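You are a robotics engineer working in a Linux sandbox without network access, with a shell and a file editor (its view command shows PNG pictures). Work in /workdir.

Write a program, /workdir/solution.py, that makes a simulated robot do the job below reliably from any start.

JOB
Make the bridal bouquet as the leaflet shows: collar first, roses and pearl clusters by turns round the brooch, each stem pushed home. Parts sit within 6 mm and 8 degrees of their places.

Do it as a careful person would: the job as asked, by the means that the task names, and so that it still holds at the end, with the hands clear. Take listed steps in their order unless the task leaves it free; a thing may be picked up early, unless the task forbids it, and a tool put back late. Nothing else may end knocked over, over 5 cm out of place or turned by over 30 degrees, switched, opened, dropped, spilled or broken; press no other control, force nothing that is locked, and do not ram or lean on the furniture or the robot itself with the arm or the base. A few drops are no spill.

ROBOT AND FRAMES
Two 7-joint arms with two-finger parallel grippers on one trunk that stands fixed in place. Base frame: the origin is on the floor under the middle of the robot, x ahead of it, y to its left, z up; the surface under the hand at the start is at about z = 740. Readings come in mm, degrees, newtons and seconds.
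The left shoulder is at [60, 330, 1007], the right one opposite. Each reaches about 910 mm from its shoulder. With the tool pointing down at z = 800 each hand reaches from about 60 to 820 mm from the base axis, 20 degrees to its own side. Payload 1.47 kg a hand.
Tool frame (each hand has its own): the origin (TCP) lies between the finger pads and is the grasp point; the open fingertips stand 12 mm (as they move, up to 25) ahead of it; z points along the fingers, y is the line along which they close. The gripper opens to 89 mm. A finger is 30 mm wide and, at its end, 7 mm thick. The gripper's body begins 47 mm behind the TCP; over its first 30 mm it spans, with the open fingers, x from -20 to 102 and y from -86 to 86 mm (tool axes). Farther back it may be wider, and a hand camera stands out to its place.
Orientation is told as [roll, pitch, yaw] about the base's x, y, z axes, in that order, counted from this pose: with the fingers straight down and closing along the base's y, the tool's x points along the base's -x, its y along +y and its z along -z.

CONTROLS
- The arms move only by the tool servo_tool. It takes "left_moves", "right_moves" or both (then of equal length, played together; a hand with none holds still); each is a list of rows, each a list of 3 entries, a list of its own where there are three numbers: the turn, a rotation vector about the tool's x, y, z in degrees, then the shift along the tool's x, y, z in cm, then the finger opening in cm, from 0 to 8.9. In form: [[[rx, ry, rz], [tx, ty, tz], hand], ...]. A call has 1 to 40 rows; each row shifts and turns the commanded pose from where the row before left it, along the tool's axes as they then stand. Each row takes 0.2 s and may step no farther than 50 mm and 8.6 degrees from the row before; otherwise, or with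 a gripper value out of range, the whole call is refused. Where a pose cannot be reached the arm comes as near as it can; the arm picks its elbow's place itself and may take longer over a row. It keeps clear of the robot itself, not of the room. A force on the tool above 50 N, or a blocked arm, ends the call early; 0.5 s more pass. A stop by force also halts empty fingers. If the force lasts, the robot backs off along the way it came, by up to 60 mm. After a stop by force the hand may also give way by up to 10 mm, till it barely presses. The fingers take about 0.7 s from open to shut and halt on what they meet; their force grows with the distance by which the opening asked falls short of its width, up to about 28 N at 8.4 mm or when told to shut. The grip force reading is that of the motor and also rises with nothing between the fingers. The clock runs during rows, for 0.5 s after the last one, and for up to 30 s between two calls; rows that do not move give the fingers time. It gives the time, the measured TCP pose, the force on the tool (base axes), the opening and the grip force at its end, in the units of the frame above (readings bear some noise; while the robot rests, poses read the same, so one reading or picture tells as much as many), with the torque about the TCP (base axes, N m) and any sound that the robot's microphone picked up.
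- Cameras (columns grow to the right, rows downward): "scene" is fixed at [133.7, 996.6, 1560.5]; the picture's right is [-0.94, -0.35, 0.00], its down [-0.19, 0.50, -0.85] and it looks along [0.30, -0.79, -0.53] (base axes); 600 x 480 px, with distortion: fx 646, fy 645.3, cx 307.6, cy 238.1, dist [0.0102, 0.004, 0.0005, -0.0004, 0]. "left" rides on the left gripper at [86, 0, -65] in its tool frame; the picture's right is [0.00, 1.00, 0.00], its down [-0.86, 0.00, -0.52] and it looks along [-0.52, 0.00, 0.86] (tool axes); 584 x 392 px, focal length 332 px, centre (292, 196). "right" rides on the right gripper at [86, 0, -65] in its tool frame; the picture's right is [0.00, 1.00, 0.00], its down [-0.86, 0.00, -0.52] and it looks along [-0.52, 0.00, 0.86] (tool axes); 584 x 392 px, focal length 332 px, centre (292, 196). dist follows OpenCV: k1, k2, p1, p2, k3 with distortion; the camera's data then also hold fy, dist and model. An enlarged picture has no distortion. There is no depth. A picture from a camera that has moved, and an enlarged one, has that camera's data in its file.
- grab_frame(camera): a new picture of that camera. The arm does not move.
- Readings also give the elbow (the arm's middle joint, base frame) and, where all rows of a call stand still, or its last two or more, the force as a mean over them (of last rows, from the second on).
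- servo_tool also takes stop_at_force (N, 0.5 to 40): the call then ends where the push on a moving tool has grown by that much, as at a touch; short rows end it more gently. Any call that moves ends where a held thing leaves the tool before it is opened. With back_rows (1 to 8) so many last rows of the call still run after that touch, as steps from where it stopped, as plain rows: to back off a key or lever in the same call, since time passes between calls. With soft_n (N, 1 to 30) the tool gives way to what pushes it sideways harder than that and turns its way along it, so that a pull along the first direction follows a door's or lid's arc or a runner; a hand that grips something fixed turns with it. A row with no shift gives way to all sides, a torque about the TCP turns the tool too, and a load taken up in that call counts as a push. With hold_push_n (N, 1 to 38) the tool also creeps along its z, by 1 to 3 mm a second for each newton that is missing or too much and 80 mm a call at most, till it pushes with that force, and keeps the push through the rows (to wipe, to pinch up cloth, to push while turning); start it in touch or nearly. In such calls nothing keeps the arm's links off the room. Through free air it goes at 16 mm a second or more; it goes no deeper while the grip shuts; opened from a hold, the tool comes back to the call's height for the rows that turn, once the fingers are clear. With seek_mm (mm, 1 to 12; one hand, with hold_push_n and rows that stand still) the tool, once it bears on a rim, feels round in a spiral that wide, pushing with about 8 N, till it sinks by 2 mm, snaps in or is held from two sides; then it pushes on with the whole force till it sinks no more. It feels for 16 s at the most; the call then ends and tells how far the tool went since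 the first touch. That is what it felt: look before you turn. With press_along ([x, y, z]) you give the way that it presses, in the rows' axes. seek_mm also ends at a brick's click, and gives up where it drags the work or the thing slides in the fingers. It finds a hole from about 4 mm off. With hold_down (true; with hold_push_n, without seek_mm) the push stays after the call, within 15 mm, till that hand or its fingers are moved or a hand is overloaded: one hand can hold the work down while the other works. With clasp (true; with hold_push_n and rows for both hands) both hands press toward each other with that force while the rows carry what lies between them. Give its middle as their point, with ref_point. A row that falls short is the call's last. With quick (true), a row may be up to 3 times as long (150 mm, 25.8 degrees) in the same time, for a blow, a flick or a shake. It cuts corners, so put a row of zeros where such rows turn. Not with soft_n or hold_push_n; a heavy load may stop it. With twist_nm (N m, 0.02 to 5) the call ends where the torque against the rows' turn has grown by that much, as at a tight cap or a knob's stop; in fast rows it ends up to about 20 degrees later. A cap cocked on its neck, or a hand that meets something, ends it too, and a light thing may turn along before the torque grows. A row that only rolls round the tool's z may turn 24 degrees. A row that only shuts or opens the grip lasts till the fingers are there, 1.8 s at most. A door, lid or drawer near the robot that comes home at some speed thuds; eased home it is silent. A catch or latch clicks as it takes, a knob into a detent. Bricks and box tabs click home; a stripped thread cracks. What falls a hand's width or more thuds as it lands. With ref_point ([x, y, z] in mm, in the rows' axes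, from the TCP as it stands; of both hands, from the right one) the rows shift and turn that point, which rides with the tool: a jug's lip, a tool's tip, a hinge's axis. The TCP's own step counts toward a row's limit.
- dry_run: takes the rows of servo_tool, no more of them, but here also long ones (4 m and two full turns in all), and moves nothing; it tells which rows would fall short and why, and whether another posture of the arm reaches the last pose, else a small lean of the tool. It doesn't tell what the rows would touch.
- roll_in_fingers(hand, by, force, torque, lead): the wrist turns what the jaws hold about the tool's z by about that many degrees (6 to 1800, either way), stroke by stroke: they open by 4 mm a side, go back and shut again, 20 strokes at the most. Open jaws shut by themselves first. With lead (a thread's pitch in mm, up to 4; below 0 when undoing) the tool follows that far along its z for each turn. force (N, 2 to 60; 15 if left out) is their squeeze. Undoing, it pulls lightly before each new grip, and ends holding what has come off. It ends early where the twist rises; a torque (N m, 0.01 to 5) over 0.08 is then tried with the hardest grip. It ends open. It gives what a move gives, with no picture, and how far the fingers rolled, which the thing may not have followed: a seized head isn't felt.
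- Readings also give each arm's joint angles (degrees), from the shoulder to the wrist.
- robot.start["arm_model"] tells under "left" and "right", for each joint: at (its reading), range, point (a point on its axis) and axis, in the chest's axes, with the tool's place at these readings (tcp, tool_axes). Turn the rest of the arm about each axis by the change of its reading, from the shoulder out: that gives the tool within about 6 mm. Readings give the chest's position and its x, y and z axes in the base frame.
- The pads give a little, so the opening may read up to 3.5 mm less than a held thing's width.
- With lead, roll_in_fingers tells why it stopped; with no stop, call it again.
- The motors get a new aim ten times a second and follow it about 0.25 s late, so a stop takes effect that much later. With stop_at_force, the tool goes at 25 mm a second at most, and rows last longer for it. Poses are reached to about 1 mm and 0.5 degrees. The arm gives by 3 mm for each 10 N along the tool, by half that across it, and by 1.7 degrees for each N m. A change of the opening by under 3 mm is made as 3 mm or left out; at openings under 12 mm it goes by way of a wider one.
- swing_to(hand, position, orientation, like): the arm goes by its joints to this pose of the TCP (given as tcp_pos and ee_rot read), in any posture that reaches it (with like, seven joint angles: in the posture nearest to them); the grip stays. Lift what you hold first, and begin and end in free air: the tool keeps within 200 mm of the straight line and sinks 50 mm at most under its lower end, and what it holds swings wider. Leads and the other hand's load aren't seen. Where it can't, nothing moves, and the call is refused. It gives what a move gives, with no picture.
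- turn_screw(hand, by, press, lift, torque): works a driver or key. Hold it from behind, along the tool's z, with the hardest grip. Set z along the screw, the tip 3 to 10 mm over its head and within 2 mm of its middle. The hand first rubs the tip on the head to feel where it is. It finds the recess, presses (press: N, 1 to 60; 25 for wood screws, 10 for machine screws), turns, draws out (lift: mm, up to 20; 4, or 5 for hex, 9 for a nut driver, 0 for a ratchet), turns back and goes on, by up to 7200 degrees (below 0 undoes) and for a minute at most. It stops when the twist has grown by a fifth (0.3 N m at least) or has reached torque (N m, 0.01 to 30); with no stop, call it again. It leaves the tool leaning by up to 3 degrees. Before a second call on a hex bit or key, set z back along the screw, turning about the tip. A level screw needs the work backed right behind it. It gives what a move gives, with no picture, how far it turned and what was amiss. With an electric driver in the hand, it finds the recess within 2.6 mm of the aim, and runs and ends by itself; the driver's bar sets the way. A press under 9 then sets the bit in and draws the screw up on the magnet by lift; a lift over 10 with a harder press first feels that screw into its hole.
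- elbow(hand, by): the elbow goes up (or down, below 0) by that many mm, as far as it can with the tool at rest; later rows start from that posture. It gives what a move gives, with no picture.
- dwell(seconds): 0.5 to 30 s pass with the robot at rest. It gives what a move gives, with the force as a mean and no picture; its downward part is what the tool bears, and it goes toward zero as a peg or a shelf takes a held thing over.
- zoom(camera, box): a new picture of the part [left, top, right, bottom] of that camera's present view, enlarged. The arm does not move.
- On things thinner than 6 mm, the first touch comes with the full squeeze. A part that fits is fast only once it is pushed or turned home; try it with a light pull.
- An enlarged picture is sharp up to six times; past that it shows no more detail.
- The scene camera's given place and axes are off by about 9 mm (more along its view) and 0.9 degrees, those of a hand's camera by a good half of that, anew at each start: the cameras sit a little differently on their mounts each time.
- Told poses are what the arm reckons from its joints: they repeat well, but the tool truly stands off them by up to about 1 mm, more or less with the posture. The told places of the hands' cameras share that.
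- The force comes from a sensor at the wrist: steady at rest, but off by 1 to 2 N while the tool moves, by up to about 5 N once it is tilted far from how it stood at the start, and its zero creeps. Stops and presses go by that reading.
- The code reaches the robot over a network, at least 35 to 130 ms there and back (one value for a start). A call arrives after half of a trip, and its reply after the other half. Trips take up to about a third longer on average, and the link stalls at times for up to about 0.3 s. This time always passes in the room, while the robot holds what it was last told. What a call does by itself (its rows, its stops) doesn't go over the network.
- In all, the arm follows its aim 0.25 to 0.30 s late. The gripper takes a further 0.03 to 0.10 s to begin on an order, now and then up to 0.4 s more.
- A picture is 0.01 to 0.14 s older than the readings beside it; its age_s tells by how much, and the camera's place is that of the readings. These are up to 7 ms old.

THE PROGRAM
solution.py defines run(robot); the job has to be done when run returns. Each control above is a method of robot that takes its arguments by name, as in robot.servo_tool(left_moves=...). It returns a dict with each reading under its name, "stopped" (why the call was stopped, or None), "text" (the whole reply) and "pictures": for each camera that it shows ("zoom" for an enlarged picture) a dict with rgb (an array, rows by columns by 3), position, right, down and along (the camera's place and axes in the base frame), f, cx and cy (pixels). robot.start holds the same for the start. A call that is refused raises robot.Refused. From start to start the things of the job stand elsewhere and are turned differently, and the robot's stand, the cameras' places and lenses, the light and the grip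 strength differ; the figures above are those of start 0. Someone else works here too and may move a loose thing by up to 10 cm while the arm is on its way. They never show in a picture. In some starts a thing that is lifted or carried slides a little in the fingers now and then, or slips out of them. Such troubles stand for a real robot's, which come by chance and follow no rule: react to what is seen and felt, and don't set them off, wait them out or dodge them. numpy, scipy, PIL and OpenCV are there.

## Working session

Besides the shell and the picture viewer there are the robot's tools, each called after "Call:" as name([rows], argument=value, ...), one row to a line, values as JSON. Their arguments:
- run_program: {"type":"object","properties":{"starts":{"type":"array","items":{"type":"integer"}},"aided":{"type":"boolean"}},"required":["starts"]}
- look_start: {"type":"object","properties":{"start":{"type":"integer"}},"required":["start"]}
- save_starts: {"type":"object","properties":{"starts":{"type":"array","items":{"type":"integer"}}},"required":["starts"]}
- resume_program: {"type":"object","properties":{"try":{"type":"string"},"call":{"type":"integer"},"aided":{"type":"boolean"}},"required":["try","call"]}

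Start 0 reads:
time_s: 0.0
left_tcp_pos: [388.5, 252.0, 1115.5]
left_ee_rot: [-0.1, -0.1, 0.1]
left_wrist_force: [0.0, 0.0, 0.0]
left_ft_torque: [0.0, 0.0, 0.0]
left_gripper_width: 88.8
left_gripper_force: 0.0
left_joint angles: [64.0, -34.7, -34.5, 116.8, -18.8, 92.6, -146.3]
left_elbow: [28.9, 461.0, 1273.1]
right_tcp_pos: [454.7, -87.1, 1020.9]
right_ee_rot: [0.0, 0.0, 0.1]
right_wrist_force: [0.0, 0.0, 0.0]
right_ft_torque: [0.0, 0.0, 0.0]
right_gripper_width: 88.8
right_gripper_force: 0.1
right_joint angles: [26.5, -2.9, 5.0, 111.2, 0.2, 71.6, -148.7]
right_elbow: [92.0, -309.1, 1302.1]
chest position: [0.0, 0.1, 1007.0]
chest axes: [[1.0, 0.0004, 0.0], [-0.0004, 1.0, 0.0], [0.0, 0.0, 1.0]]
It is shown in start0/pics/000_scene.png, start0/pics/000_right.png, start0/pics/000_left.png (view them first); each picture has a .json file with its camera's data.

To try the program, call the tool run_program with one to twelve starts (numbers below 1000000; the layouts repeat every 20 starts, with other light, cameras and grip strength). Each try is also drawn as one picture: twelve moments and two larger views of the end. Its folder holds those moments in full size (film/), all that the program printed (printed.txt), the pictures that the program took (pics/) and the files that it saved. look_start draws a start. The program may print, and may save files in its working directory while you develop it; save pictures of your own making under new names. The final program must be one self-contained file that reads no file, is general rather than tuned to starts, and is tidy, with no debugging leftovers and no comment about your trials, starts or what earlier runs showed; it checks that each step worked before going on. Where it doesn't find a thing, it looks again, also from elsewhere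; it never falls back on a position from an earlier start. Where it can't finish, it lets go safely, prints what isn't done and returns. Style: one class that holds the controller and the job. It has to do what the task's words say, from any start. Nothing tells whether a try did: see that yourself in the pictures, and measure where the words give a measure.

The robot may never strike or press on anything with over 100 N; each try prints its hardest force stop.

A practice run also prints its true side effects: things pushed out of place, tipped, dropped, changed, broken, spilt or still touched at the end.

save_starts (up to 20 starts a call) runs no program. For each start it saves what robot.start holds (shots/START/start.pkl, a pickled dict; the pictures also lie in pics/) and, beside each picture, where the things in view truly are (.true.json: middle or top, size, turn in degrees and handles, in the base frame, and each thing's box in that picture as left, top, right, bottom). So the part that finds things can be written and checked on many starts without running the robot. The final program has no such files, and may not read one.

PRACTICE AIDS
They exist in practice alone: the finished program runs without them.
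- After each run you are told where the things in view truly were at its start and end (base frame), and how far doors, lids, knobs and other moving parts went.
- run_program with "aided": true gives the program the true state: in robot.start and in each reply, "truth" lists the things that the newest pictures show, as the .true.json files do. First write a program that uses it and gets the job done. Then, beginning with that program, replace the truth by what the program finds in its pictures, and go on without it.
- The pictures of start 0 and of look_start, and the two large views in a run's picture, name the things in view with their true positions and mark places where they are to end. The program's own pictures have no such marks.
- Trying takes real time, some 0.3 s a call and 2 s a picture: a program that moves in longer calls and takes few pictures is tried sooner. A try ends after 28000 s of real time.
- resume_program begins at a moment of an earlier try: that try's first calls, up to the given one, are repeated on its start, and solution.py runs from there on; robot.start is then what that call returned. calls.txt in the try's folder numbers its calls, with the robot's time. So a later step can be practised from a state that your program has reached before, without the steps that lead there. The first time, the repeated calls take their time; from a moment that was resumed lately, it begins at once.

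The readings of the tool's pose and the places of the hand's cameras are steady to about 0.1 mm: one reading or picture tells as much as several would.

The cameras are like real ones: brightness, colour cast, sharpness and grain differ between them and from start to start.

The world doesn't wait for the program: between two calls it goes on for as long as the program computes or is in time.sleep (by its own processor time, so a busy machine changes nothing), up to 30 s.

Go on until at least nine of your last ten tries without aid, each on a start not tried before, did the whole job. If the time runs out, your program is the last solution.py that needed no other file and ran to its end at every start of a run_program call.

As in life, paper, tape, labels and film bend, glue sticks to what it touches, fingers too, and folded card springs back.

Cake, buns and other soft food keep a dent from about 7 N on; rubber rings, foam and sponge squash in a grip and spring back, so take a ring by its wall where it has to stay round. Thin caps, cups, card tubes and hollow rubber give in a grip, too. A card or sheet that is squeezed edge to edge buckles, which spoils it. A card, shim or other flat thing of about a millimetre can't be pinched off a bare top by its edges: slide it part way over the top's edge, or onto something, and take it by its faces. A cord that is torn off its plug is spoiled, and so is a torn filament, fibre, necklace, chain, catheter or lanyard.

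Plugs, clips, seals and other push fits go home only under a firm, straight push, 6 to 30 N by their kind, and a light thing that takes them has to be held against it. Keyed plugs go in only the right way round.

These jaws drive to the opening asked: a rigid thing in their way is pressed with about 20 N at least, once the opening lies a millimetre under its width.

View /workdir/start0/pics/000_scene.png

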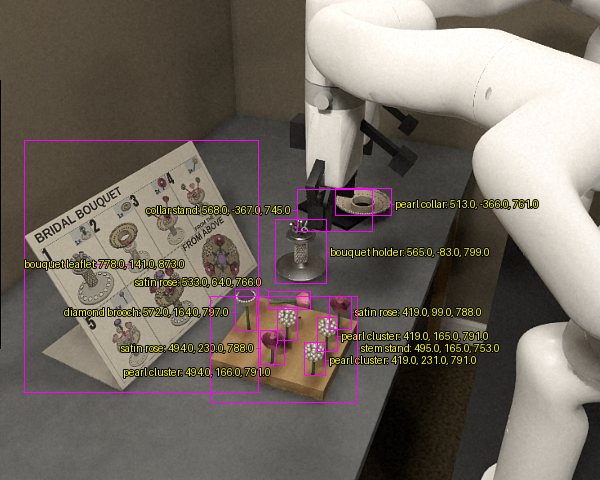

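View /workdir/start0/pics/000_right.png

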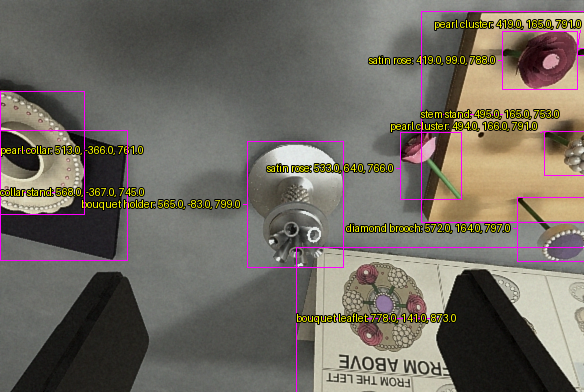

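View /workdir/start0/pics/000_left.png

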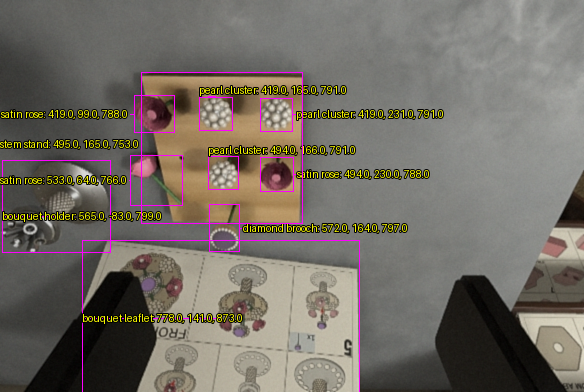

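```bash
cd /workdir; ls -laR . | head -50; cat start0/pics/*.json; nproc; free -g; python3 -V
```

```text
.:
total 16
drwxr-xr-x  4 agent agent 4096 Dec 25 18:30 .
drwxr-xr-x 22 root  root  4096 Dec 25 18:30 ..
drwxr-xr-x  2 agent agent 4096 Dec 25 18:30 pics
drwxr-xr-x  3 agent agent 4096 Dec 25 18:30 start0

./pics:
total 8
drwxr-xr-x 2 agent agent 4096 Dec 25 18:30 .
drwxr-xr-x 4 agent agent 4096 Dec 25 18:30 ..

./start0:
total 12
drwxr-xr-x 3 agent agent 4096 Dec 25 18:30 .
drwxr-xr-x 4 agent agent 4096 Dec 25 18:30 ..
drwxr-xr-x 2 agent agent 4096 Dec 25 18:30 pics

./start0/pics:
total 1132
drwxr-xr-x 2 agent agent   4096 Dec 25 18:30 .
drwxr-xr-x 3 agent agent   4096 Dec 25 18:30 ..
-rw-r--r-- 1 agent agent    195 Jan  1  1970 000_left.json
-rw-r--r-- 1 agent agent 323435 Jan  1  1970 000_left.png
-rw-r--r-- 1 agent agent    195 Jan  1  1970 000_right.json
-rw-r--r-- 1 agent agent 365187 Jan  1  1970 000_right.png
-rw-r--r-- 1 agent agent    274 Jan  1  1970 000_scene.json
-rw-r--r-- 1 agent agent 445545 Jan  1  1970 000_scene.png
{"position": [302.8, 251.9, 1179.7], "right": [-0.0022, 1.0, -0.0036], "down": [0.8549, 0.0037, 0.5189], "along": [0.5189, -0.0019, -0.8549], "f": 331.9, "cx": 292.0, "cy": 196.0, "age_s": 0.107}{"position": [367.7, -87.0, 1085.7], "right": [-0.0017, 1.0, -0.0014], "down": [0.8557, 0.0021, 0.5175], "along": [0.5175, -0.0003, -0.8557], "f": 331.9, "cx": 292.0, "cy": 196.0, "age_s": 0.101}{"position": [133.7, 996.6, 1560.5], "right": [-0.9358, -0.3526, 0.0], "down": [-0.1875, 0.4977, -0.8468], "along": [0.2986, -0.7924, -0.5319], "f": 646.0, "cx": 307.6, "cy": 238.1, "fy": 645.3, "dist": [0.0102, 0.004, 0.0005, -0.0004, 0], "model": "radial", "age_s": 0.098}2
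               total        used        free      shared  buff/cache   available
Mem:               3           0           3           0           0           3
Swap:              0           0           0
Python 3.13.15
```

Call:
save_starts(starts=[0,1,2,3,4,5,6,7,8,9,10,11,12,13,14,15,16,17,18,19])

```text
shots/0: start.pkl, pics/000_scene.true.json, pics/000_right.true.json, pics/000_left.true.json
shots/1: start.pkl, pics/000_scene.true.json, pics/000_right.true.json, pics/000_left.true.json
shots/2: start.pkl, pics/000_scene.true.json, pics/000_right.true.json, pics/000_left.true.json
shots/3: start.pkl, pics/000_scene.true.json, pics/000_right.true.json, pics/000_left.true.json
shots/4: start.pkl, pics/000_scene.true.json, pics/000_right.true.json, pics/000_left.true.json
shots/5: start.pkl, pics/000_scene.true.json, pics/000_right.true.json, pics/000_left.true.json
shots/6: start.pkl, pics/000_scene.true.json, pics/000_right.true.json, pics/000_left.true.json
shots/7: start.pkl, pics/000_scene.true.json, pics/000_right.true.json, pics/000_left.true.json
shots/8: start.pkl, pics/000_scene.true.json, pics/000_right.true.json, pics/000_left.true.json
shots/9: start.pkl, pics/000_scene.true.json, pics/000_right.true.json, pics/000_left.true.json
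shots/10: start.pkl, pics/000_scene.true.json, pics/000_right.true.json, pics/000_left.true.json
shots/11: start.pkl, pics/000_scene.true.json, pics/000_right.true.json, pics/000_left.true.json
shots/12: start.pkl, pics/000_scene.true.json, pics/000_right.true.json, pics/000_left.true.json
shots/13: start.pkl, pics/000_scene.true.json, pics/000_right.true.json, pics/000_left.true.json
shots/14: start.pkl, pics/000_scene.true.json, pics/000_right.true.json, pics/000_left.true.json
shots/15: start.pkl, pics/000_scene.true.json, pics/000_right.true.json, pics/000_left.true.json
shots/16: start.pkl, pics/000_scene.true.json, pics/000_right.true.json, pics/000_left.true.json
shots/17: start.pkl, pics/000_scene.true.json, pics/000_right.true.json, pics/000_left.true.json
shots/18: start.pkl, pics/000_scene.true.json, pics/000_right.true.json, pics/000_left.true.json
shots/19: start.pkl, pics/000_scene.true.json, pics/000_right.true.json, pics/000_left.true.json
```

```bash
cd /workdir; ls shots/0 shots/0/pics; cat shots/0/pics/000_scene.true.json; python3 -c "
import pickle
d=pickle.load(open('shots/0/start.pkl','rb'))
for k,v in d.items():
    if k=='pictures':
        for c,p in v.items(): print(c,{a:(b if a!='rgb' else b.shape) for a,b in p.items()})
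    else: print(k,v)
"; pip list 2>/dev/null
```

```text
shots/0:
pics
start.pkl

shots/0/pics:
000_left.json
000_left.png
000_left.true.json
000_right.json
000_right.png
000_right.true.json
000_scene.json
000_scene.png
000_scene.true.json
{"time_s": 0.0, "things": [{"name": "bouquet holder", "centre": [565.0, -83.0, 799.0], "size": [110.0, 110.0, 118.0], "yaw": -168.0, "tilt": 0, "foot_top_z": [740.0, 858.0], "box": [275, 219, 326, 283]}, {"name": "pearl collar", "centre": [513.0, -366.0, 761.0], "size": [133.0, 136.0, 22.0], "yaw": 55.0, "tilt": 0, "foot_top_z": [750.0, 772.0], "box": [335, 188, 391, 215]}, {"name": "satin rose", "centre": [494.0, 230.0, 788.0], "size": [38.0, 38.0, 83.0], "yaw": -90.0, "tilt": 2, "foot_top_z": [746.0, 830.0], "box": [260, 330, 284, 364]}, {"name": "pearl cluster", "centre": [419.0, 165.0, 791.0], "size": [34.0, 34.0, 89.0], "yaw": -90.0, "tilt": 2, "foot_top_z": [745.0, 836.0], "box": [317, 317, 337, 351]}, {"name": "satin rose", "centre": [533.0, 64.0, 766.0], "size": [38.0, 38.0, 83.0], "yaw": -42.0, "tilt": 104, "foot_top_z": [734.0, 799.0], "box": [268, 291, 310, 309]}, {"name": "pearl cluster", "centre": [494.0, 166.0, 791.0], "size": [34.0, 34.0, 89.0], "yaw": -90.0, "tilt": 2, "foot_top_z": [745.0, 836.0], "box": [277, 307, 297, 340]}, {"name": "satin rose", "centre": [419.0, 99.0, 788.0], "size": [38.0, 38.0, 83.0], "yaw": -90.0, "tilt": 2, "foot_top_z": [745.0, 830.0], "box": [329, 296, 351, 329]}, {"name": "pearl cluster", "centre": [419.0, 231.0, 791.0], "size": [34.0, 34.0, 89.0], "yaw": -90.0, "tilt": 2, "foot_top_z": [745.0, 836.0], "box": [304, 342, 325, 375]}, {"name": "diamond brooch", "centre": [572.0, 164.0, 797.0], "size": [36.0, 36.0, 103.0], "yaw": -90.0, "tilt": 3, "foot_top_z": [745.0, 850.0], "box": [235, 289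, 256, 330]}, {"name": "stem stand", "centre": [495.0, 165.0, 753.0], "size": [190.0, 210.0, 26.0], "yaw": -90.0, "tilt": 0, "foot_top_z": [740.0, 766.0], "box": [210, 296, 357, 402]}, {"name": "collar stand", "centre": [568.0, -367.0, 745.0], "size": [160.0, 160.0, 10.0], "yaw": -110.0, "tilt": 0, "foot_top_z": [740.0, 750.0], "box": [297, 189, 372, 231]}, {"name": "bouquet leaflet", "centre": [778.0, 141.0, 873.0], "size": [420.0, 193.0, 265.0], "yaw": -98.0, "tilt": 0, "foot_top_z": [740.0, 1005.0], "box": [24, 140, 258, 392]}]}stopped None
text time_s: 0.0
left_tcp_pos: [388.5, 252.0, 1115.5]
left_ee_rot: [-0.1, -0.1, 0.1]
left_wrist_force: [0.0, 0.0, 0.0]
left_ft_torque: [0.0, 0.0, 0.0]
left_gripper_width: 88.8
left_gripper_force: 0.0
left_joint angles: [64.0, -34.7, -34.5, 116.8, -18.8, 92.6, -146.3]
left_elbow: [28.9, 461.0, 1273.1]
right_tcp_pos: [454.7, -87.1, 1020.9]
right_ee_rot: [0.0, 0.0, 0.1]
right_wrist_force: [0.0, 0.0, 0.0]
right_ft_torque: [0.0, 0.0, 0.0]
right_gripper_width: 88.8
right_gripper_force: 0.1
right_joint angles: [26.5, -2.9, 5.0, 111.2, 0.2, 71.6, -148.7]
right_elbow: [92.0, -309.1, 1302.1]
chest position: [0.0, 0.1, 1007.0]
chest axes: [[1.0, 0.0004, 0.0], [-0.0004, 1.0, 0.0], [0.0, 0.0, 1.0]]
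time_s 0.0
left_tcp_pos [388.5, 252.0, 1115.5]
left_ee_rot [-0.1, -0.1, 0.1]
left_wrist_force [0.0, 0.0, 0.0]
left_ft_torque [0.0, 0.0, 0.0]
left_gripper_width 88.8
left_gripper_force 0.0
left_joint angles [64.0, -34.7, -34.5, 116.8, -18.8, 92.6, -146.3]
left_elbow [28.9, 461.0, 1273.1]
right_tcp_pos [454.7, -87.1, 1020.9]
right_ee_rot [0.0, 0.0, 0.1]
right_wrist_force [0.0, 0.0, 0.0]
right_ft_torque [0.0, 0.0, 0.0]
right_gripper_width 88.8
right_gripper_force 0.1
right_joint angles [26.5, -2.9, 5.0, 111.2, 0.2, 71.6, -148.7]
right_elbow [92.0, -309.1, 1302.1]
chest position [0.0, 0.1, 1007.0]
chest axes [[1.0, 0.0004, 0.0], [-0.0004, 1.0, 0.0], [0.0, 0.0, 1.0]]
scene {'position': array([ 133.7,  996.6, 1560.5]), 'right': array([-0.9358, -0.3526,  0.    ]), 'down': array([-0.1875,  0.4977, -0.8468]), 'along': array([ 0.2986, -0.7924, -0.5319]), 'f': 646.0, 'cx': 307.6, 'cy': 238.1, 'fy': 645.3, 'dist': array([ 0.0102,  0.004 ,  0.0005, -0.0004,  0.    ]), 'model': 'radial', 'age_s': 0.098, 'rgb': (480, 600, 3)}
right {'position': array([ 367.7,  -87. , 1085.7]), 'right': array([-0.0017,  1.    , -0.0014]), 'down': array([0.8557, 0.0021, 0.5175]), 'along': array([ 5.175e-01, -3.000e-04, -8.557e-01]), 'f': 331.9, 'cx': 292.0, 'cy': 196.0, 'age_s': 0.101, 'rgb': (392, 584, 3)}
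left {'position': array([ 302.8,  251.9, 1179.7]), 'right': array([-0.0022,  1.    , -0.0036]), 'down': array([0.8549, 0.0037, 0.5189]), 'along': array([ 0.5189, -0.0019, -0.8549]), 'f': 331.9, 'cx': 292.0, 'cy': 196.0, 'age_s': 0.107, 'rgb': (392, 584, 3)}
arm_model {'left': {'at': [63.95, -34.71, -34.46, 116.85, -18.76, 92.57, -146.31], 'range': [[-175.0, 175.0], [-116.0, 118.0], [-175.0, 175.0], [-3.0, 181.0], [-175.0, 175.0], [-95.0, 178.0], [-175.0, 175.0]], 'point': [[60.0, 330.0, 0.0], [60.0, 330.0, 0.0], [-13.3, 479.9, 240.9], [29.0, 461.0, 265.5], [324.9, 294.4, 355.1], [324.9, 294.4, 355.1], [388.4, 252.1, 258.3]], 'axis': [[0.0, 0.0, -1.0], [0.8984, 0.4391, 0.0], [0.25, -0.5116, -0.822], [0.5366, 0.7799, -0.3222], [-0.832, 0.5527, -0.0477], [0.5534, 0.8329, -0.001], [-0.0019, 0.0025, 1.0]], 'slides': [False, False, False, False, False, False, False], 'tcp': [388.7, 251.8, 108.5], 'tool_axes': [[-1.0, -0.0015, -0.0019], [-0.0015, 1.0, -0.0025], [0.0019, -0.0025, -1.0]]}, 'right': {'at': [26.45, -2.86, 5.04, 111.24, 0.25, 71.62, -148.66], 'range': [[-175.0, 175.0], [-116.0, 118.0], [-175.0, 175.0], [-3.0, 181.0], [-175.0, 175.0], [-95.0, 178.0], [-175.0, 175.0]], 'point': [[60.0, -330.0, 0.0], [60.0, -330.0, 0.0], [46.9, -336.5, 292.6], [91.6, -309.1, 295.2], [389.7, -126.7, 260.7], [389.7, -126.7, 260.7], [454.5, -87.1, 163.7]], 'axis': [[0.0, 0.0, 1.0], [-0.4455, 0.8953, 0.0], [-0.0447, -0.0222, 0.9988], [-0.5224, 0.8527, -0.0044], [0.8099, 0.4945, -0.3155], [-0.5212, 0.8534, -0.0003], [-0.0001, -0.0003, -1.0]], 'slides': [False, False, False, False, False, False, False], 'tcp': [454.5, -87.2, 13.9], 'tool_axes': [[-1.0, -0.0013, 0.0001], [-0.0013, 1.0, -0.0003], [-0.0001, -0.0003, -1.0]]}}
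```

```bash
cd /workdir; python3 -c "
from PIL import Image
for g in range(0,20,6):
    W=Image.new('RGB',(1800,960))
    for i in range(g,min(g+6,20)):
        W.paste(Image.open(f'shots/{i}/pics/000_scene.png'),(((i-g)%3)*600,((i-g)//3)*480))
    W.save(f'pics/scenes{g}.png')
"
```

```text
(no output)
```

View /workdir/pics/scenes0.png

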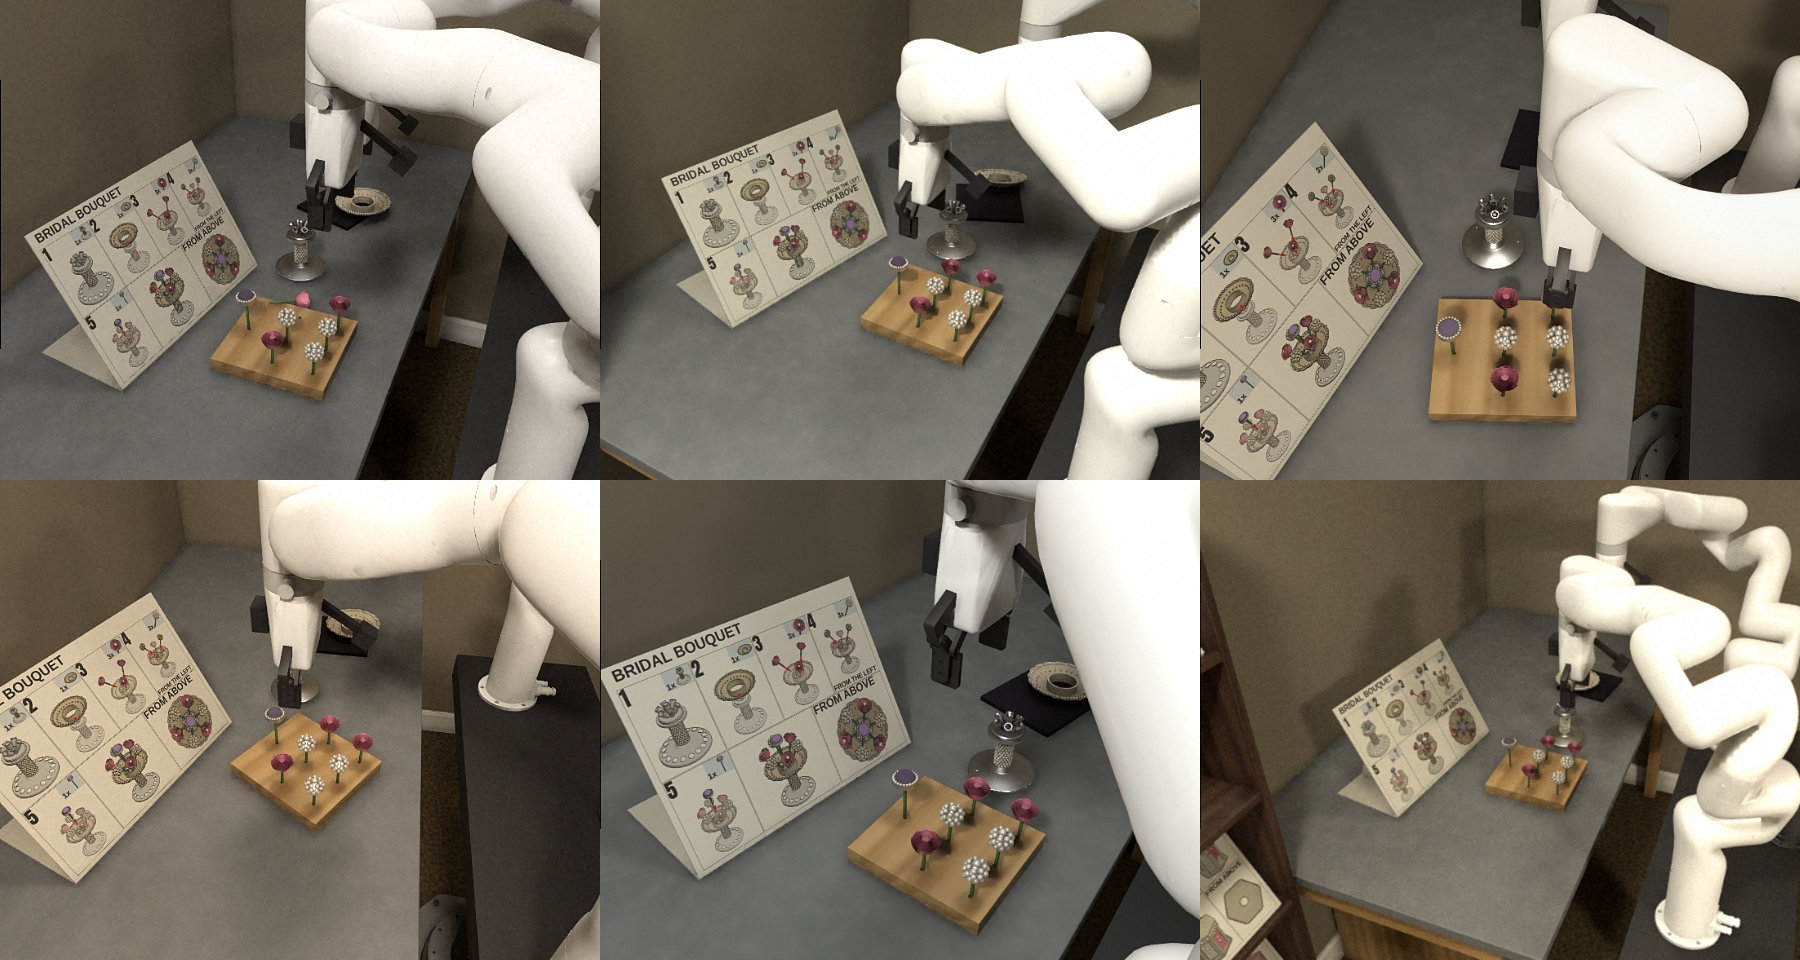

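View /workdir/pics/scenes6.png

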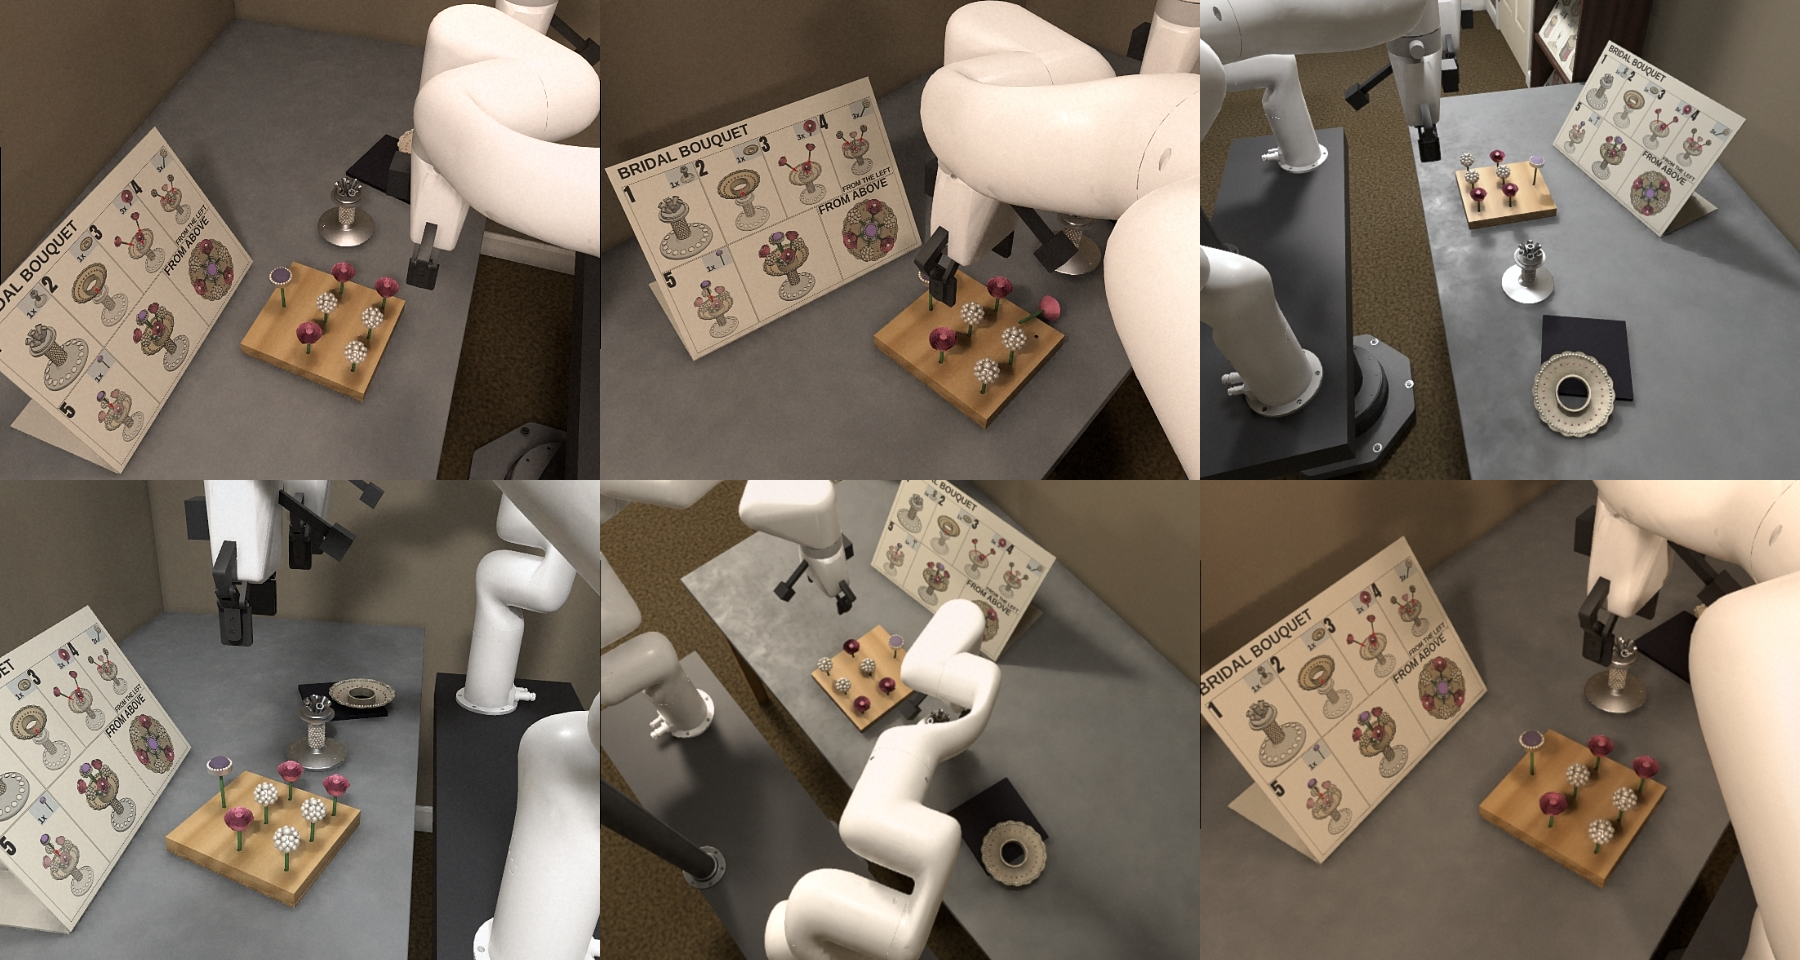

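```bash
cd /workdir; python3 -c "
import json,pickle
for i in range(20):
    T={}
    d=pickle.load(open(f'shots/{i}/start.pkl','rb'))
    print('==',i,d['left_tcp_pos'],d['right_tcp_pos'],d['chest position'],d['scene']['position'])
    for c in ['scene','left','right']:
        for t in json.load(open(f'shots/{i}/pics/000_{c}.true.json'))['things']:
            T[(t['name'],tuple(t['centre']))]=t
    s=[]
    for k,t in sorted(T.items()):
        s.append('%s %s y%d t%d'%(t['name'].replace('bouquet ','').replace('satin ','').replace('diamond ','').replace('pearl ',''),','.join('%d'%v for v in t['centre']),t['yaw'],t['tilt']))
    print(' | '.join(s))
"
```

```text
Traceback (most recent call last):
  File "<string>", line 6, in <module>
    print('==',i,d['left_tcp_pos'],d['right_tcp_pos'],d['chest position'],d['scene']['position'])
                                                                          ~^^^^^^^^^
KeyError: 'scene'
```

```bash
cd /workdir; python3 -c "
import json,pickle
for i in range(20):
    T={}
    d=pickle.load(open(f'shots/{i}/start.pkl','rb'))
    print('==',i,d['left_tcp_pos'],d['right_tcp_pos'],d['chest position'],list(d.keys())[-5:] if i<2 else '')
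    for c in ['scene','left','right']:
        for t in json.load(open(f'shots/{i}/pics/000_{c}.true.json'))['things']:
            T[(t['name'],tuple(t['centre']))]=t
    s=[]
    for k,t in sorted(T.items()):
        s.append('%s %s y%d t%d'%(t['name'].replace('bouquet ','').replace('satin ','').replace('diamond ','').replace('pearl ',''),','.join('%d'%v for v in t['centre']),t['yaw'],t['tilt']))
    print('|'.join(s).replace(' y-90 t2',''))
"
```

```text
== 0 [388.5, 252.0, 1115.5] [454.7, -87.1, 1020.9] [0.0, 0.1, 1007.0] ['right_elbow', 'chest position', 'chest axes', 'pictures', 'arm_model']
holder 565,-83,799 y-168 t0|leaflet 778,141,873 y-98 t0|collar stand 568,-367,745 y-110 t0|brooch 572,164,797 y-90 t3|cluster 419,165,791|cluster 419,231,791|cluster 494,166,791|collar 513,-366,761 y55 t0|rose 419,99,788|rose 494,230,788|rose 533,64,766 y-42 t104|stem stand 495,165,753 y-90 t0
== 1 [445.8, 125.3, 1006.3] [398.6, -235.2, 1061.3] [0.0, 0.1, 1006.9] ['right_elbow', 'chest position', 'chest axes', 'pictures', 'arm_model']
holder 514,-160,799 y-37 t0|leaflet 799,56,873 y-103 t0|collar stand 512,-373,745 y-65 t0|brooch 522,64,797 y-90 t3|cluster 369,65,791|cluster 369,130,791|cluster 444,66,791|collar 524,-471,758 y26 t14|rose 370,-1,788 y-90 t1|rose 444,-1,788|rose 444,129,788|stem stand 445,65,753 y-90 t0
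== 2 [374.7, 112.9, 1082.6] [423.9, -185.2, 1083.5] [-0.1, -0.1, 1007.2] 
holder 509,-136,799 y169 t0|collar stand 454,-399,745 y-92 t0|brooch 523,91,797 y-79 t3|cluster 360,127,791 y-79 t2|cluster 373,62,791 y-79 t2|cluster 446,78,791 y-79 t2|collar 410,-468,761 y110 t0|rose 386,-1,788 y-79 t1|rose 434,141,788 y-79 t2|rose 458,13,788 y-79 t2|stem stand 447,77,753 y-79 t0
== 3 [460.1, 49.8, 1020.1] [366.4, -282.4, 1106.7] [0.1, 0.2, 1006.8] 
holder 527,-262,799 y-131 t0|leaflet 794,39,873 y-109 t0|collar stand 459,-493,745 y-89 t0|brooch 525,-66,797 y-122 t3|cluster 396,16,791 y-122 t2|cluster 430,71,791 y-122 t2|cluster 459,-23,791 y-122 t2|collar 425,-515,761 y164 t0|rose 361,-41,788 y-122 t2|rose 425,-79,788 y-122 t2|rose 493,31,788 y-122 t2|stem stand 460,-24,753 y-122 t0
== 4 [370.2, 128.0, 1095.9] [359.4, -154.1, 1111.9] [0.2, 0.1, 1007.0] 
holder 418,-116,799 y-66 t0|leaflet 704,105,873 y-98 t0|collar stand 458,-347,745 y-102 t0|brooch 474,85,797 y-91 t3|cluster 320,87,791 y-91 t2|cluster 321,153,791 y-91 t2|cluster 395,87,791 y-91 t2|collar 438,-403,761 y-178 t0|rose 320,21,788 y-91 t2|rose 395,22,788 y-91 t2|rose 396,152,788 y-91 t2|stem stand 397,87,753 y-91 t0
== 5 [372.1, 122.8, 1092.7] [417.7, -285.3, 1107.0] [-0.0, 0.1, 1007.0] 
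holder 493,-194,799 y83 t0|collar stand 513,-504,745 y-98 t0|brooch 572,14,797 y-90 t3|cluster 419,15,791|cluster 419,80,791|cluster 494,16,791|collar 547,-477,761 y131 t0|rose 420,-51,788 y-90 t1|rose 494,-51,788|rose 494,79,788|stem stand 495,15,753 y-90 t0
== 6 [421.2, 192.3, 1055.8] [379.4, -97.2, 1087.9] [-0.2, 0.0, 1007.0] 
holder 598,-107,799 y-114 t0|collar stand 542,-309,745 y-108 t0|brooch 641,122,797 y-97 t3|cluster 489,139,791 y-96 t2|cluster 496,205,791 y-97 t2|cluster 564,132,791 y-97 t2|collar 489,-367,761 y171 t0|rose 482,74,788 y-96 t2|rose 556,66,788 y-96 t2|rose 571,196,788 y-97 t2|stem stand 565,131,753 y-96 t0
== 7 [432.8, 163.8, 1026.7] [412.8, -209.8, 1041.8] [0.0, -0.0, 1006.9] 
holder 490,-205,799 y88 t0|leaflet 827,135,873 y-102 t0|collar stand 471,-413,745 y-106 t0|brooch 572,64,797 y-90 t3|cluster 419,131,791|cluster 421,64,791 y-90 t3|cluster 494,66,791|collar 460,-385,761 y174 t0|rose 444,-35,767 y-3 t106|rose 494,0,788|rose 494,130,788|stem stand 495,65,753 y-90 t0
== 8 [440.0, 143.1, 1052.0] [363.9, -145.0, 1082.4] [-0.1, -0.0, 1007.0] 
holder 529,-215,799 y-104 t0|brooch 622,64,797 y-90 t3|cluster 469,65,791|cluster 469,130,791|cluster 544,66,791|collar 537,-473,761 y125 t20|rose 470,-1,788 y-90 t1|rose 544,-1,788|rose 544,129,788|stem stand 545,65,753 y-90 t0
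== 9 [394.2, 242.8, 1094.1] [389.9, -40.2, 1101.5] [0.0, 0.1, 1007.0] 
holder 375,-50,799 y-4 t0|leaflet 691,189,873 y-88 t0|collar stand 363,-270,745 y-69 t0|brooch 478,156,797 y-109 t3|cluster 333,205,791 y-109 t2|cluster 355,268,791 y-109 t2|cluster 405,182,791 y-109 t2|collar 319,-260,761 y56 t0|rose 312,144,788 y-109 t2|rose 384,120,788 y-109 t2|rose 425,242,788 y-109 t2|stem stand 406,181,753 y-109 t0
== 10 [417.3, 199.6, 1060.9] [445.1, -126.2, 1059.9] [-0.1, 0.0, 1007.1] 
holder 473,-84,799 y-143 t0|leaflet 776,197,873 y-82 t0|collar stand 441,-327,745 y-98 t0|brooch 524,129,797 y-89 t3|cluster 369,193,791 y-89 t2|cluster 371,127,791 y-89 t2|cluster 445,129,791 y-89 t2|collar 421,-395,761 y94 t0|rose 373,62,788 y-89 t1|rose 445,193,788 y-89 t2|rose 447,63,788 y-89 t2|stem stand 447,129,753 y-89 t0
== 11 [355.1, 164.9, 1107.2] [371.9, -121.5, 1074.0] [0.0, -0.0, 1006.8] 
holder 466,-107,799 y-170 t0|collar stand 411,-299,745 y-104 t0|brooch 474,148,797 y-90 t3|cluster 320,214,791|cluster 321,149,791|cluster 396,149,791|collar 377,-384,759 y-40 t16|rose 322,82,788 y-90 t1|rose 396,83,788|rose 396,213,788|stem stand 397,148,753 y-90 t0
== 12 [403.2, 226.9, 1046.7] [449.3, -111.4, 1047.3] [-0.1, -0.0, 1006.9] 
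holder 460,-78,799 y60 t0|leaflet 709,106,873 y-104 t0|collar stand 450,-381,745 y-114 t0|brooch 472,114,797 y-90 t3|cluster 319,116,791|cluster 319,181,791|cluster 394,115,791|collar 421,-306,761 y-161 t0|rose 302,7,751 y-65 t77|rose 394,50,788|rose 394,180,788|stem stand 395,115,753 y-90 t0
== 13 [426.0, 180.8, 1081.7] [428.0, -176.2, 1048.4] [0.1, 0.0, 1007.0] 
holder 384,-161,799 y-146 t0|leaflet 720,145,873 y-96 t0|collar stand 428,-411,745 y-96 t0|brooch 472,64,797 y-90 t3|cluster 319,65,791|cluster 319,130,791|cluster 394,66,791|collar 374,-497,759 y16 t15|rose 320,-1,788 y-90 t1|rose 394,-1,788|rose 394,129,788|stem stand 395,65,753 y-90 t0
== 14 [373.5, 118.8, 1071.0] [445.4, -253.1, 1027.9] [0.0, 0.0, 1007.2] 
holder 531,-232,799 y28 t0|collar stand 445,-438,745 y-119 t0|brooch 522,14,797 y-90 t3|cluster 369,16,791|cluster 369,81,791|cluster 444,15,791|collar 407,-495,761 y-176 t0|rose 369,-51,788|rose 444,80,788|rose 477,-88,765 y63 t101|stem stand 445,15,753 y-90 t0
== 15 [471.2, 219.9, 1030.4] [383.9, -77.5, 1091.4] [0.0, 0.1, 1007.1] 
holder 476,-131,799 y-56 t0|leaflet 727,115,873 y-77 t0|collar stand 362,-327,745 y-90 t0|brooch 472,164,797 y-90 t3|cluster 319,164,791|cluster 319,231,791|cluster 394,166,791|collar 361,-371,761 y-180 t0|rose 319,99,788|rose 394,230,788|rose 420,42,751 y-54 t77|stem stand 395,165,753 y-90 t0
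== 16 [375.6, 111.2, 1113.3] [412.3, -209.7, 1041.4] [0.1, 0.0, 1007.0] 
holder 570,-154,799 y88 t0|collar stand 574,-419,745 y-78 t0|brooch 623,76,797 y-88 t3|cluster 468,137,791 y-88 t2|cluster 470,71,791 y-88 t2|cluster 545,74,791 y-88 t2|collar 590,-512,758 y-5 t14|rose 457,-88,751 y-99 t77|rose 543,138,788 y-88 t2|rose 547,9,788 y-88 t2|stem stand 546,74,753 y-88 t0
== 17 [408.3, 218.6, 1034.8] [386.0, -66.2, 1077.8] [0.0, 0.0, 1006.8] 
holder 522,-45,799 y154 t0|collar stand 557,-305,745 y-114 t0|brooch 574,152,797 y-93 t3|cluster 421,162,791 y-93 t2|cluster 424,227,791 y-93 t2|cluster 496,158,791 y-93 t2|collar 503,-290,761 y-137 t0|rose 419,95,788 y-93 t1|rose 492,92,788 y-93 t2|rose 499,221,788 y-93 t2|stem stand 497,157,753 y-93 t0
== 18 [378.6, 266.1, 1080.1] [374.5, -116.0, 1105.1] [0.3, -0.1, 1006.9] 
holder 487,-56,799 y-93 t0|collar stand 544,-240,745 y-101 t0|brooch 576,192,797 y-83 t3|cluster 416,240,791 y-83 t2|cluster 424,175,791 y-83 t2|cluster 498,184,791 y-83 t2|collar 517,-313,761 y-70 t0|rose 433,110,788 y-83 t2|rose 491,248,788 y-83 t2|rose 506,119,788 y-83 t2|stem stand 499,184,753 y-83 t0
== 19 [406.2, 221.7, 1066.3] [368.1, -133.6, 1087.7] [-0.1, 0.1, 1007.0] 
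holder 500,-133,799 y68 t0|collar stand 553,-307,745 y-88 t0|brooch 572,164,797 y-90 t3|cluster 419,165,791|cluster 419,230,791|cluster 494,165,791|collar 503,-381,761 y-20 t0|rose 420,99,788 y-90 t1|rose 494,99,788|rose 494,229,788|stem stand 495,165,753 y-90 t0
```

```bash
mkdir -p /workdir/dev; cd /workdir; cat > dev/base.py <<'EOF'
import numpy as np, cv2, pickle, json
from scipy.spatial.transform import Rotation as Rot
from PIL import Image
R0=np.diag([-1.,1.,-1.])
def rpy(r,p,y): return Rot.from_euler('xyz',[r,p,y],degrees=True).as_matrix()@R0
def unit(v):
    v=np.asarray(v,float); return v/np.linalg.norm(v)
class Ctl:
    def __init__(s,robot):
        s.robot=robot; s.last=robot.start; s.grip={h:min(89,s.last[h+'_gripper_width']) for h in('left','right')}
        s.n=0
    def pose(s,h): return np.array(s.last[h+'_tcp_pos'],float), rpy(*s.last[h+'_ee_rot'])
    def rows(s,h,way,step=40,turn=8,grip=None,start=None):
        p,R=start or s.pose(h); rows=[]
        g=(s.grip[h] if grip is None else grip)/10
        for q,Q in way:
            q=np.array(q,float); Q=R if Q is None else Q
            rv=Rot.from_matrix(R.T@Q).as_rotvec(degrees=True)
            n=max(1,int(np.ceil(max(np.linalg.norm(q-p)/step,np.linalg.norm(rv)/turn))))
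            d=(q-p)/n; dR=Rot.from_rotvec(rv/n,degrees=True).as_matrix()
            for i in range(n):
                rows.append([(rv/n).tolist(),(R.T@d/10).tolist(),g]); R=R@dR
            p=q
        return rows
    def go(s,h,p,R=None,step=40,turn=8,grip=None,**kw):
        if grip is not None: s.grip[h]=grip
        rows=s.rows(h,[(p,R)],step,turn)
        for i in range(0,len(rows),40):
            s.last=s.robot.servo_tool(**{h+'_moves':rows[i:i+40]},**kw)
            if s.last['stopped']: print('STOP',s.last['stopped']); break
        return s.last
    def setgrip(s,h,g,n=1):
        s.grip[h]=g
        s.last=s.robot.servo_tool(**{h+'_moves':[[[0,0,0],[0,0,0],g/10]]*n}); return s.last
    def save(s,name,pic):
        Image.fromarray(pic['rgb']).save(name+'.png'); pickle.dump(pic,open(name+'.pkl','wb'))
    def grab(s,c,name=None):
        r=s.robot.grab_frame(camera=c); pic=r['pictures'][c]
        if name: s.save(name,pic)
        return pic
    def zoom(s,c,box,name=None):
        r=s.robot.zoom(camera=c,box=[int(v) for v in box]); pic=r['pictures']['zoom']
        if name: s.save(name,pic)
        return pic
    def look(s,h,target,dist,az,el):
        "camera looks at target from dist; az: heading of view, el: degrees below level"
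        a,e=np.radians([az,el]); along=np.array([np.cos(a)*np.cos(e),np.sin(a)*np.cos(e),-np.sin(e)])
        y=np.array([-np.sin(a),np.cos(a),0]); down=np.cross(along,y)
        C=np.array([[0,1,0],[-.8557,0,-.5175],[-.5175,0,.8557]]).T
        R=np.c_[y,down,along]@C.T
        p=np.array(target)-dist*along-R@[86,0,-65]
        return p,R
def proj(pic,P):
    d=np.asarray(P,float)-pic['position']; z=d@pic['along']
    return np.stack([pic['cx']+pic['f']*(d@pic['right'])/z,pic['cy']+pic['f']*(d@pic['down'])/z],-1)
EOF
cat > dev/e1.py <<'EOF'
def run(robot):
    c=Ctl(robot)
    print(robot.start.keys())
    z=c.zoom('scene',[0,90,320,400],'leaf_all'); print({k:(v if k!='rgb' else v.shape) for k,v in z.items()})
    c.zoom('scene',[200,180,320,310],'leaf_top')
    c.zoom('scene',[120,220,230,340],'leaf_mid')
    c.zoom('scene',[20,160,170,300],'leaf_12')
    c.zoom('scene',[140,100,280,230],'leaf_34')
    H=np.array([418,-116,845.])
    p,R=c.look('right',H,170,0,90); r=c.go('right',p,R); print(r['text'],r.keys(),r['pictures'].keys() if 'pictures' in r else None,p)
    c.grab('right','h_top'); z=c.zoom('right',[292-80,196-80,292+80,196+80],'h_top_z');print({k:(v if k!='rgb' else v.shape) for k,v in z.items()})
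    c.go('right',[330,-330,1000],rpy(0,0,0))
    p,R=c.look('right',[438,-403,765],220,0,60); r=c.go('right',p,R)
    c.grab('right','c_obl'); c.zoom('right',[292-130,196-110,292+130,196+110],'c_obl_z')
    p,R=c.look('right',[438,-403,765],220,0,90); r=c.go('right',p,R)
    c.grab('right','c_top'); c.zoom('right',[292-130,196-110,292+130,196+110],'c_top_z')
    c.go('right',[330,-330,1000],rpy(0,0,0))
    p,R=c.look('right',[418,-116,820],230,70,20); r=c.go('right',p+[0,0,100],R); r=c.go('right',p,R);print(r['text'],p)
    c.grab('right','h_side'); c.zoom('right',[292-100,196-100,292+100,196+120],'h_side_z')
    p,R=c.look('left',[400,150,800],230,-80,20); r=c.go('left',p+[0,0,150],R); r=c.go('left',p,R);print(r['text'],p)
    c.grab('left','s_side'); c.zoom('left',[292-160,196-100,292+160,196+100],'s_side_z')
EOF
cat dev/base.py dev/e1.py > solution.py
```

```text
(no output)
```

Call:
run_program(starts=[4], aided=true)

```text
start 4: the program ran to its end; ended at 18 s after 24 calls; force stops 0; side effects: none; picture: runs/002_start4/film.png
truly, at the start (base frame, mm): bouquet holder middle [418.0, -116.0, 799.0], turned -66.0 degrees; pearl collar middle [438.0, -403.0, 761.0], turned -178.0 degrees; satin rose middle [396.0, 152.0, 788.0], turned -91.0 degrees; pearl cluster middle [320.0, 87.0, 791.0], turned -91.0 degrees; satin rose middle [395.0, 22.0, 788.0], turned -91.0 degrees; pearl cluster middle [395.0, 87.0, 791.0], turned -91.0 degrees; satin rose middle [320.0, 21.0, 788.0], turned -91.0 degrees; pearl cluster middle [321.0, 153.0, 791.0], turned -91.0 degrees; diamond brooch middle [474.0, 85.0, 797.0], turned -91.0 degrees; stem stand middle [397.0, 87.0, 753.0], turned -91.0 degrees; collar stand middle [458.0, -347.0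, 745.0], turned -102.0 degrees; bouquet leaflet middle [704.0, 105.0, 873.0], turned -98.0 degrees
truly, at the end (base frame, mm): bouquet holder middle [418.0, -116.0, 799.0], turned -66.0 degrees; pearl collar middle [438.0, -403.0, 761.0], turned -178.0 degrees; satin rose middle [396.0, 152.0, 788.0], turned -91.0 degrees; pearl cluster middle [320.0, 87.0, 791.0], turned -91.0 degrees; satin rose middle [395.0, 22.0, 788.0], turned -91.0 degrees; pearl cluster middle [395.0, 87.0, 791.0], turned -91.0 degrees; satin rose middle [320.0, 21.0, 788.0], turned -91.0 degrees; pearl cluster middle [321.0, 153.0, 791.0], turned -91.0 degrees; diamond brooch middle [474.0, 85.0, 797.0], turned -91.0 degrees; collar stand middle [458.0, -347.0, 745.0], turned -102.0 degrees; stem stand middle [397.0, 87.0, 753.0], turned -91.0 degrees; bouquet leaflet middle [704.0, 105.0, 873.0], turned -98.0 degrees
ow', 'right_tcp_pos', 'right_ee_rot', 'right_wrist_force', 'right_ft_torque', 'right_gripper_width', 'right_gripper_force', 'right_joint angles', 'right_elbow', "right joints allow a turn about the tool's z of", 'chest position', 'chest axes', 'truth', 'pictures']) dict_keys([]) [ 457.9527 -116.      914.8745]
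{'position': array([ 417.4, -116.4, 1015.1]), 'right': array([ 0.0035,  1.    , -0.0025]), 'down': array([ 1.    , -0.0035, -0.0015]), 'along': array([-0.0015, -0.0025, -1.    ]), 'f': 813.2, 'cx': 292.0, 'cy': 196.0, 'age_s': 0.098, 'rgb': (392, 584, 3)}
time_s: 14.2
left_tcp_pos: [370.2, 128.0, 1095.9]
left_ee_rot: [0.0, 0.0, 0.0]
left_wrist_force: [0.2, -0.2, 0.2]
left_ft_torque: [0.03, 0.01, 0.02]
left_gripper_width: 89.0
left_gripper_force: 0.0
left_joint angles: [60.9, -22.7, -21.9, 116.3, -8.3, 85.0, -138.7]
left_elbow: [43.9, 399.0, 1296.1]
right_tcp_pos: [374.8, -226.7, 1000.3]
right_ee_rot: [3.1, -34.8, 60.7]
right_wrist_force: [-0.1, -0.4, -0.3]
right_ft_torque: [0.08, -0.01, -0.03]
right_gripper_width: 89.0
right_gripper_force: 0.0
right_joint angles: [96.7, -115.7, -50.1, 150.6, -67.5, 96.5, -175.3]
right_elbow: [133.1, -602.1, 909.8]
right hand out of reach, approached as far as the arm can: row 1 (row 1: joint 2, 7 at its end (1 is at the shoulder); short by 31.0 mm and 3.0 degrees)
right joints allow a turn about the tool's z of: [360.0, 0.0]
chest position: [0.2, 0.1, 1007.0]
chest axes: [[1.0, 0.0, 0.0], [0.0, 1.0, 0.0], [0.0, 0.0, 1.0]] [ 380.93271838 -217.84151925  901.96295247]
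time_s: 18.1
left_tcp_pos: [379.3, 236.7, 1040.8]
left_ee_rot: [-4.2, -33.5, -65.7]
left_wrist_force: [-0.8, -1.5, -0.4]
left_ft_torque: [0.19, -0.14, 0.15]
left_gripper_width: 89.0
left_gripper_force: 0.0
left_joint angles: [110.8, -115.9, -39.0, 140.3, -63.8, 107.8, -175.4]
left_elbow: [191.0, 580.9, 915.9]
left hand out of reach, approached as far as the arm can: row 1 (row 1: joint 2, 7 at its end (1 is at the shoulder); short by 31.0 mm and 3.0 degrees)
right_tcp_pos: [374.8, -226.7, 1000.3]
right_ee_rot: [3.1, -34.8, 60.7]
right_wrist_force: [-0.1, -0.1, -0.4]
right_ft_torque: [0.05, -0.02, -0.03]
right_gripper_width: 89.0
right_gripper_force: 0.0
right_joint angles: [96.7, -115.7, -50.2, 150.5, -67.5, 96.5, -175.3]
right_elbow: [132.9, -602.2, 910.0]
left joints allow a turn about the tool's z of: [0.0, -360.0]
chest position: [0.2, 0.1, 1007.0]
chest axes: [[1.0, 0.0, 0.0], [0.0, 1.0, 0.0], [0.0, 0.0, 1.0]] [381.18044791 256.73098364 881.96295247]
```

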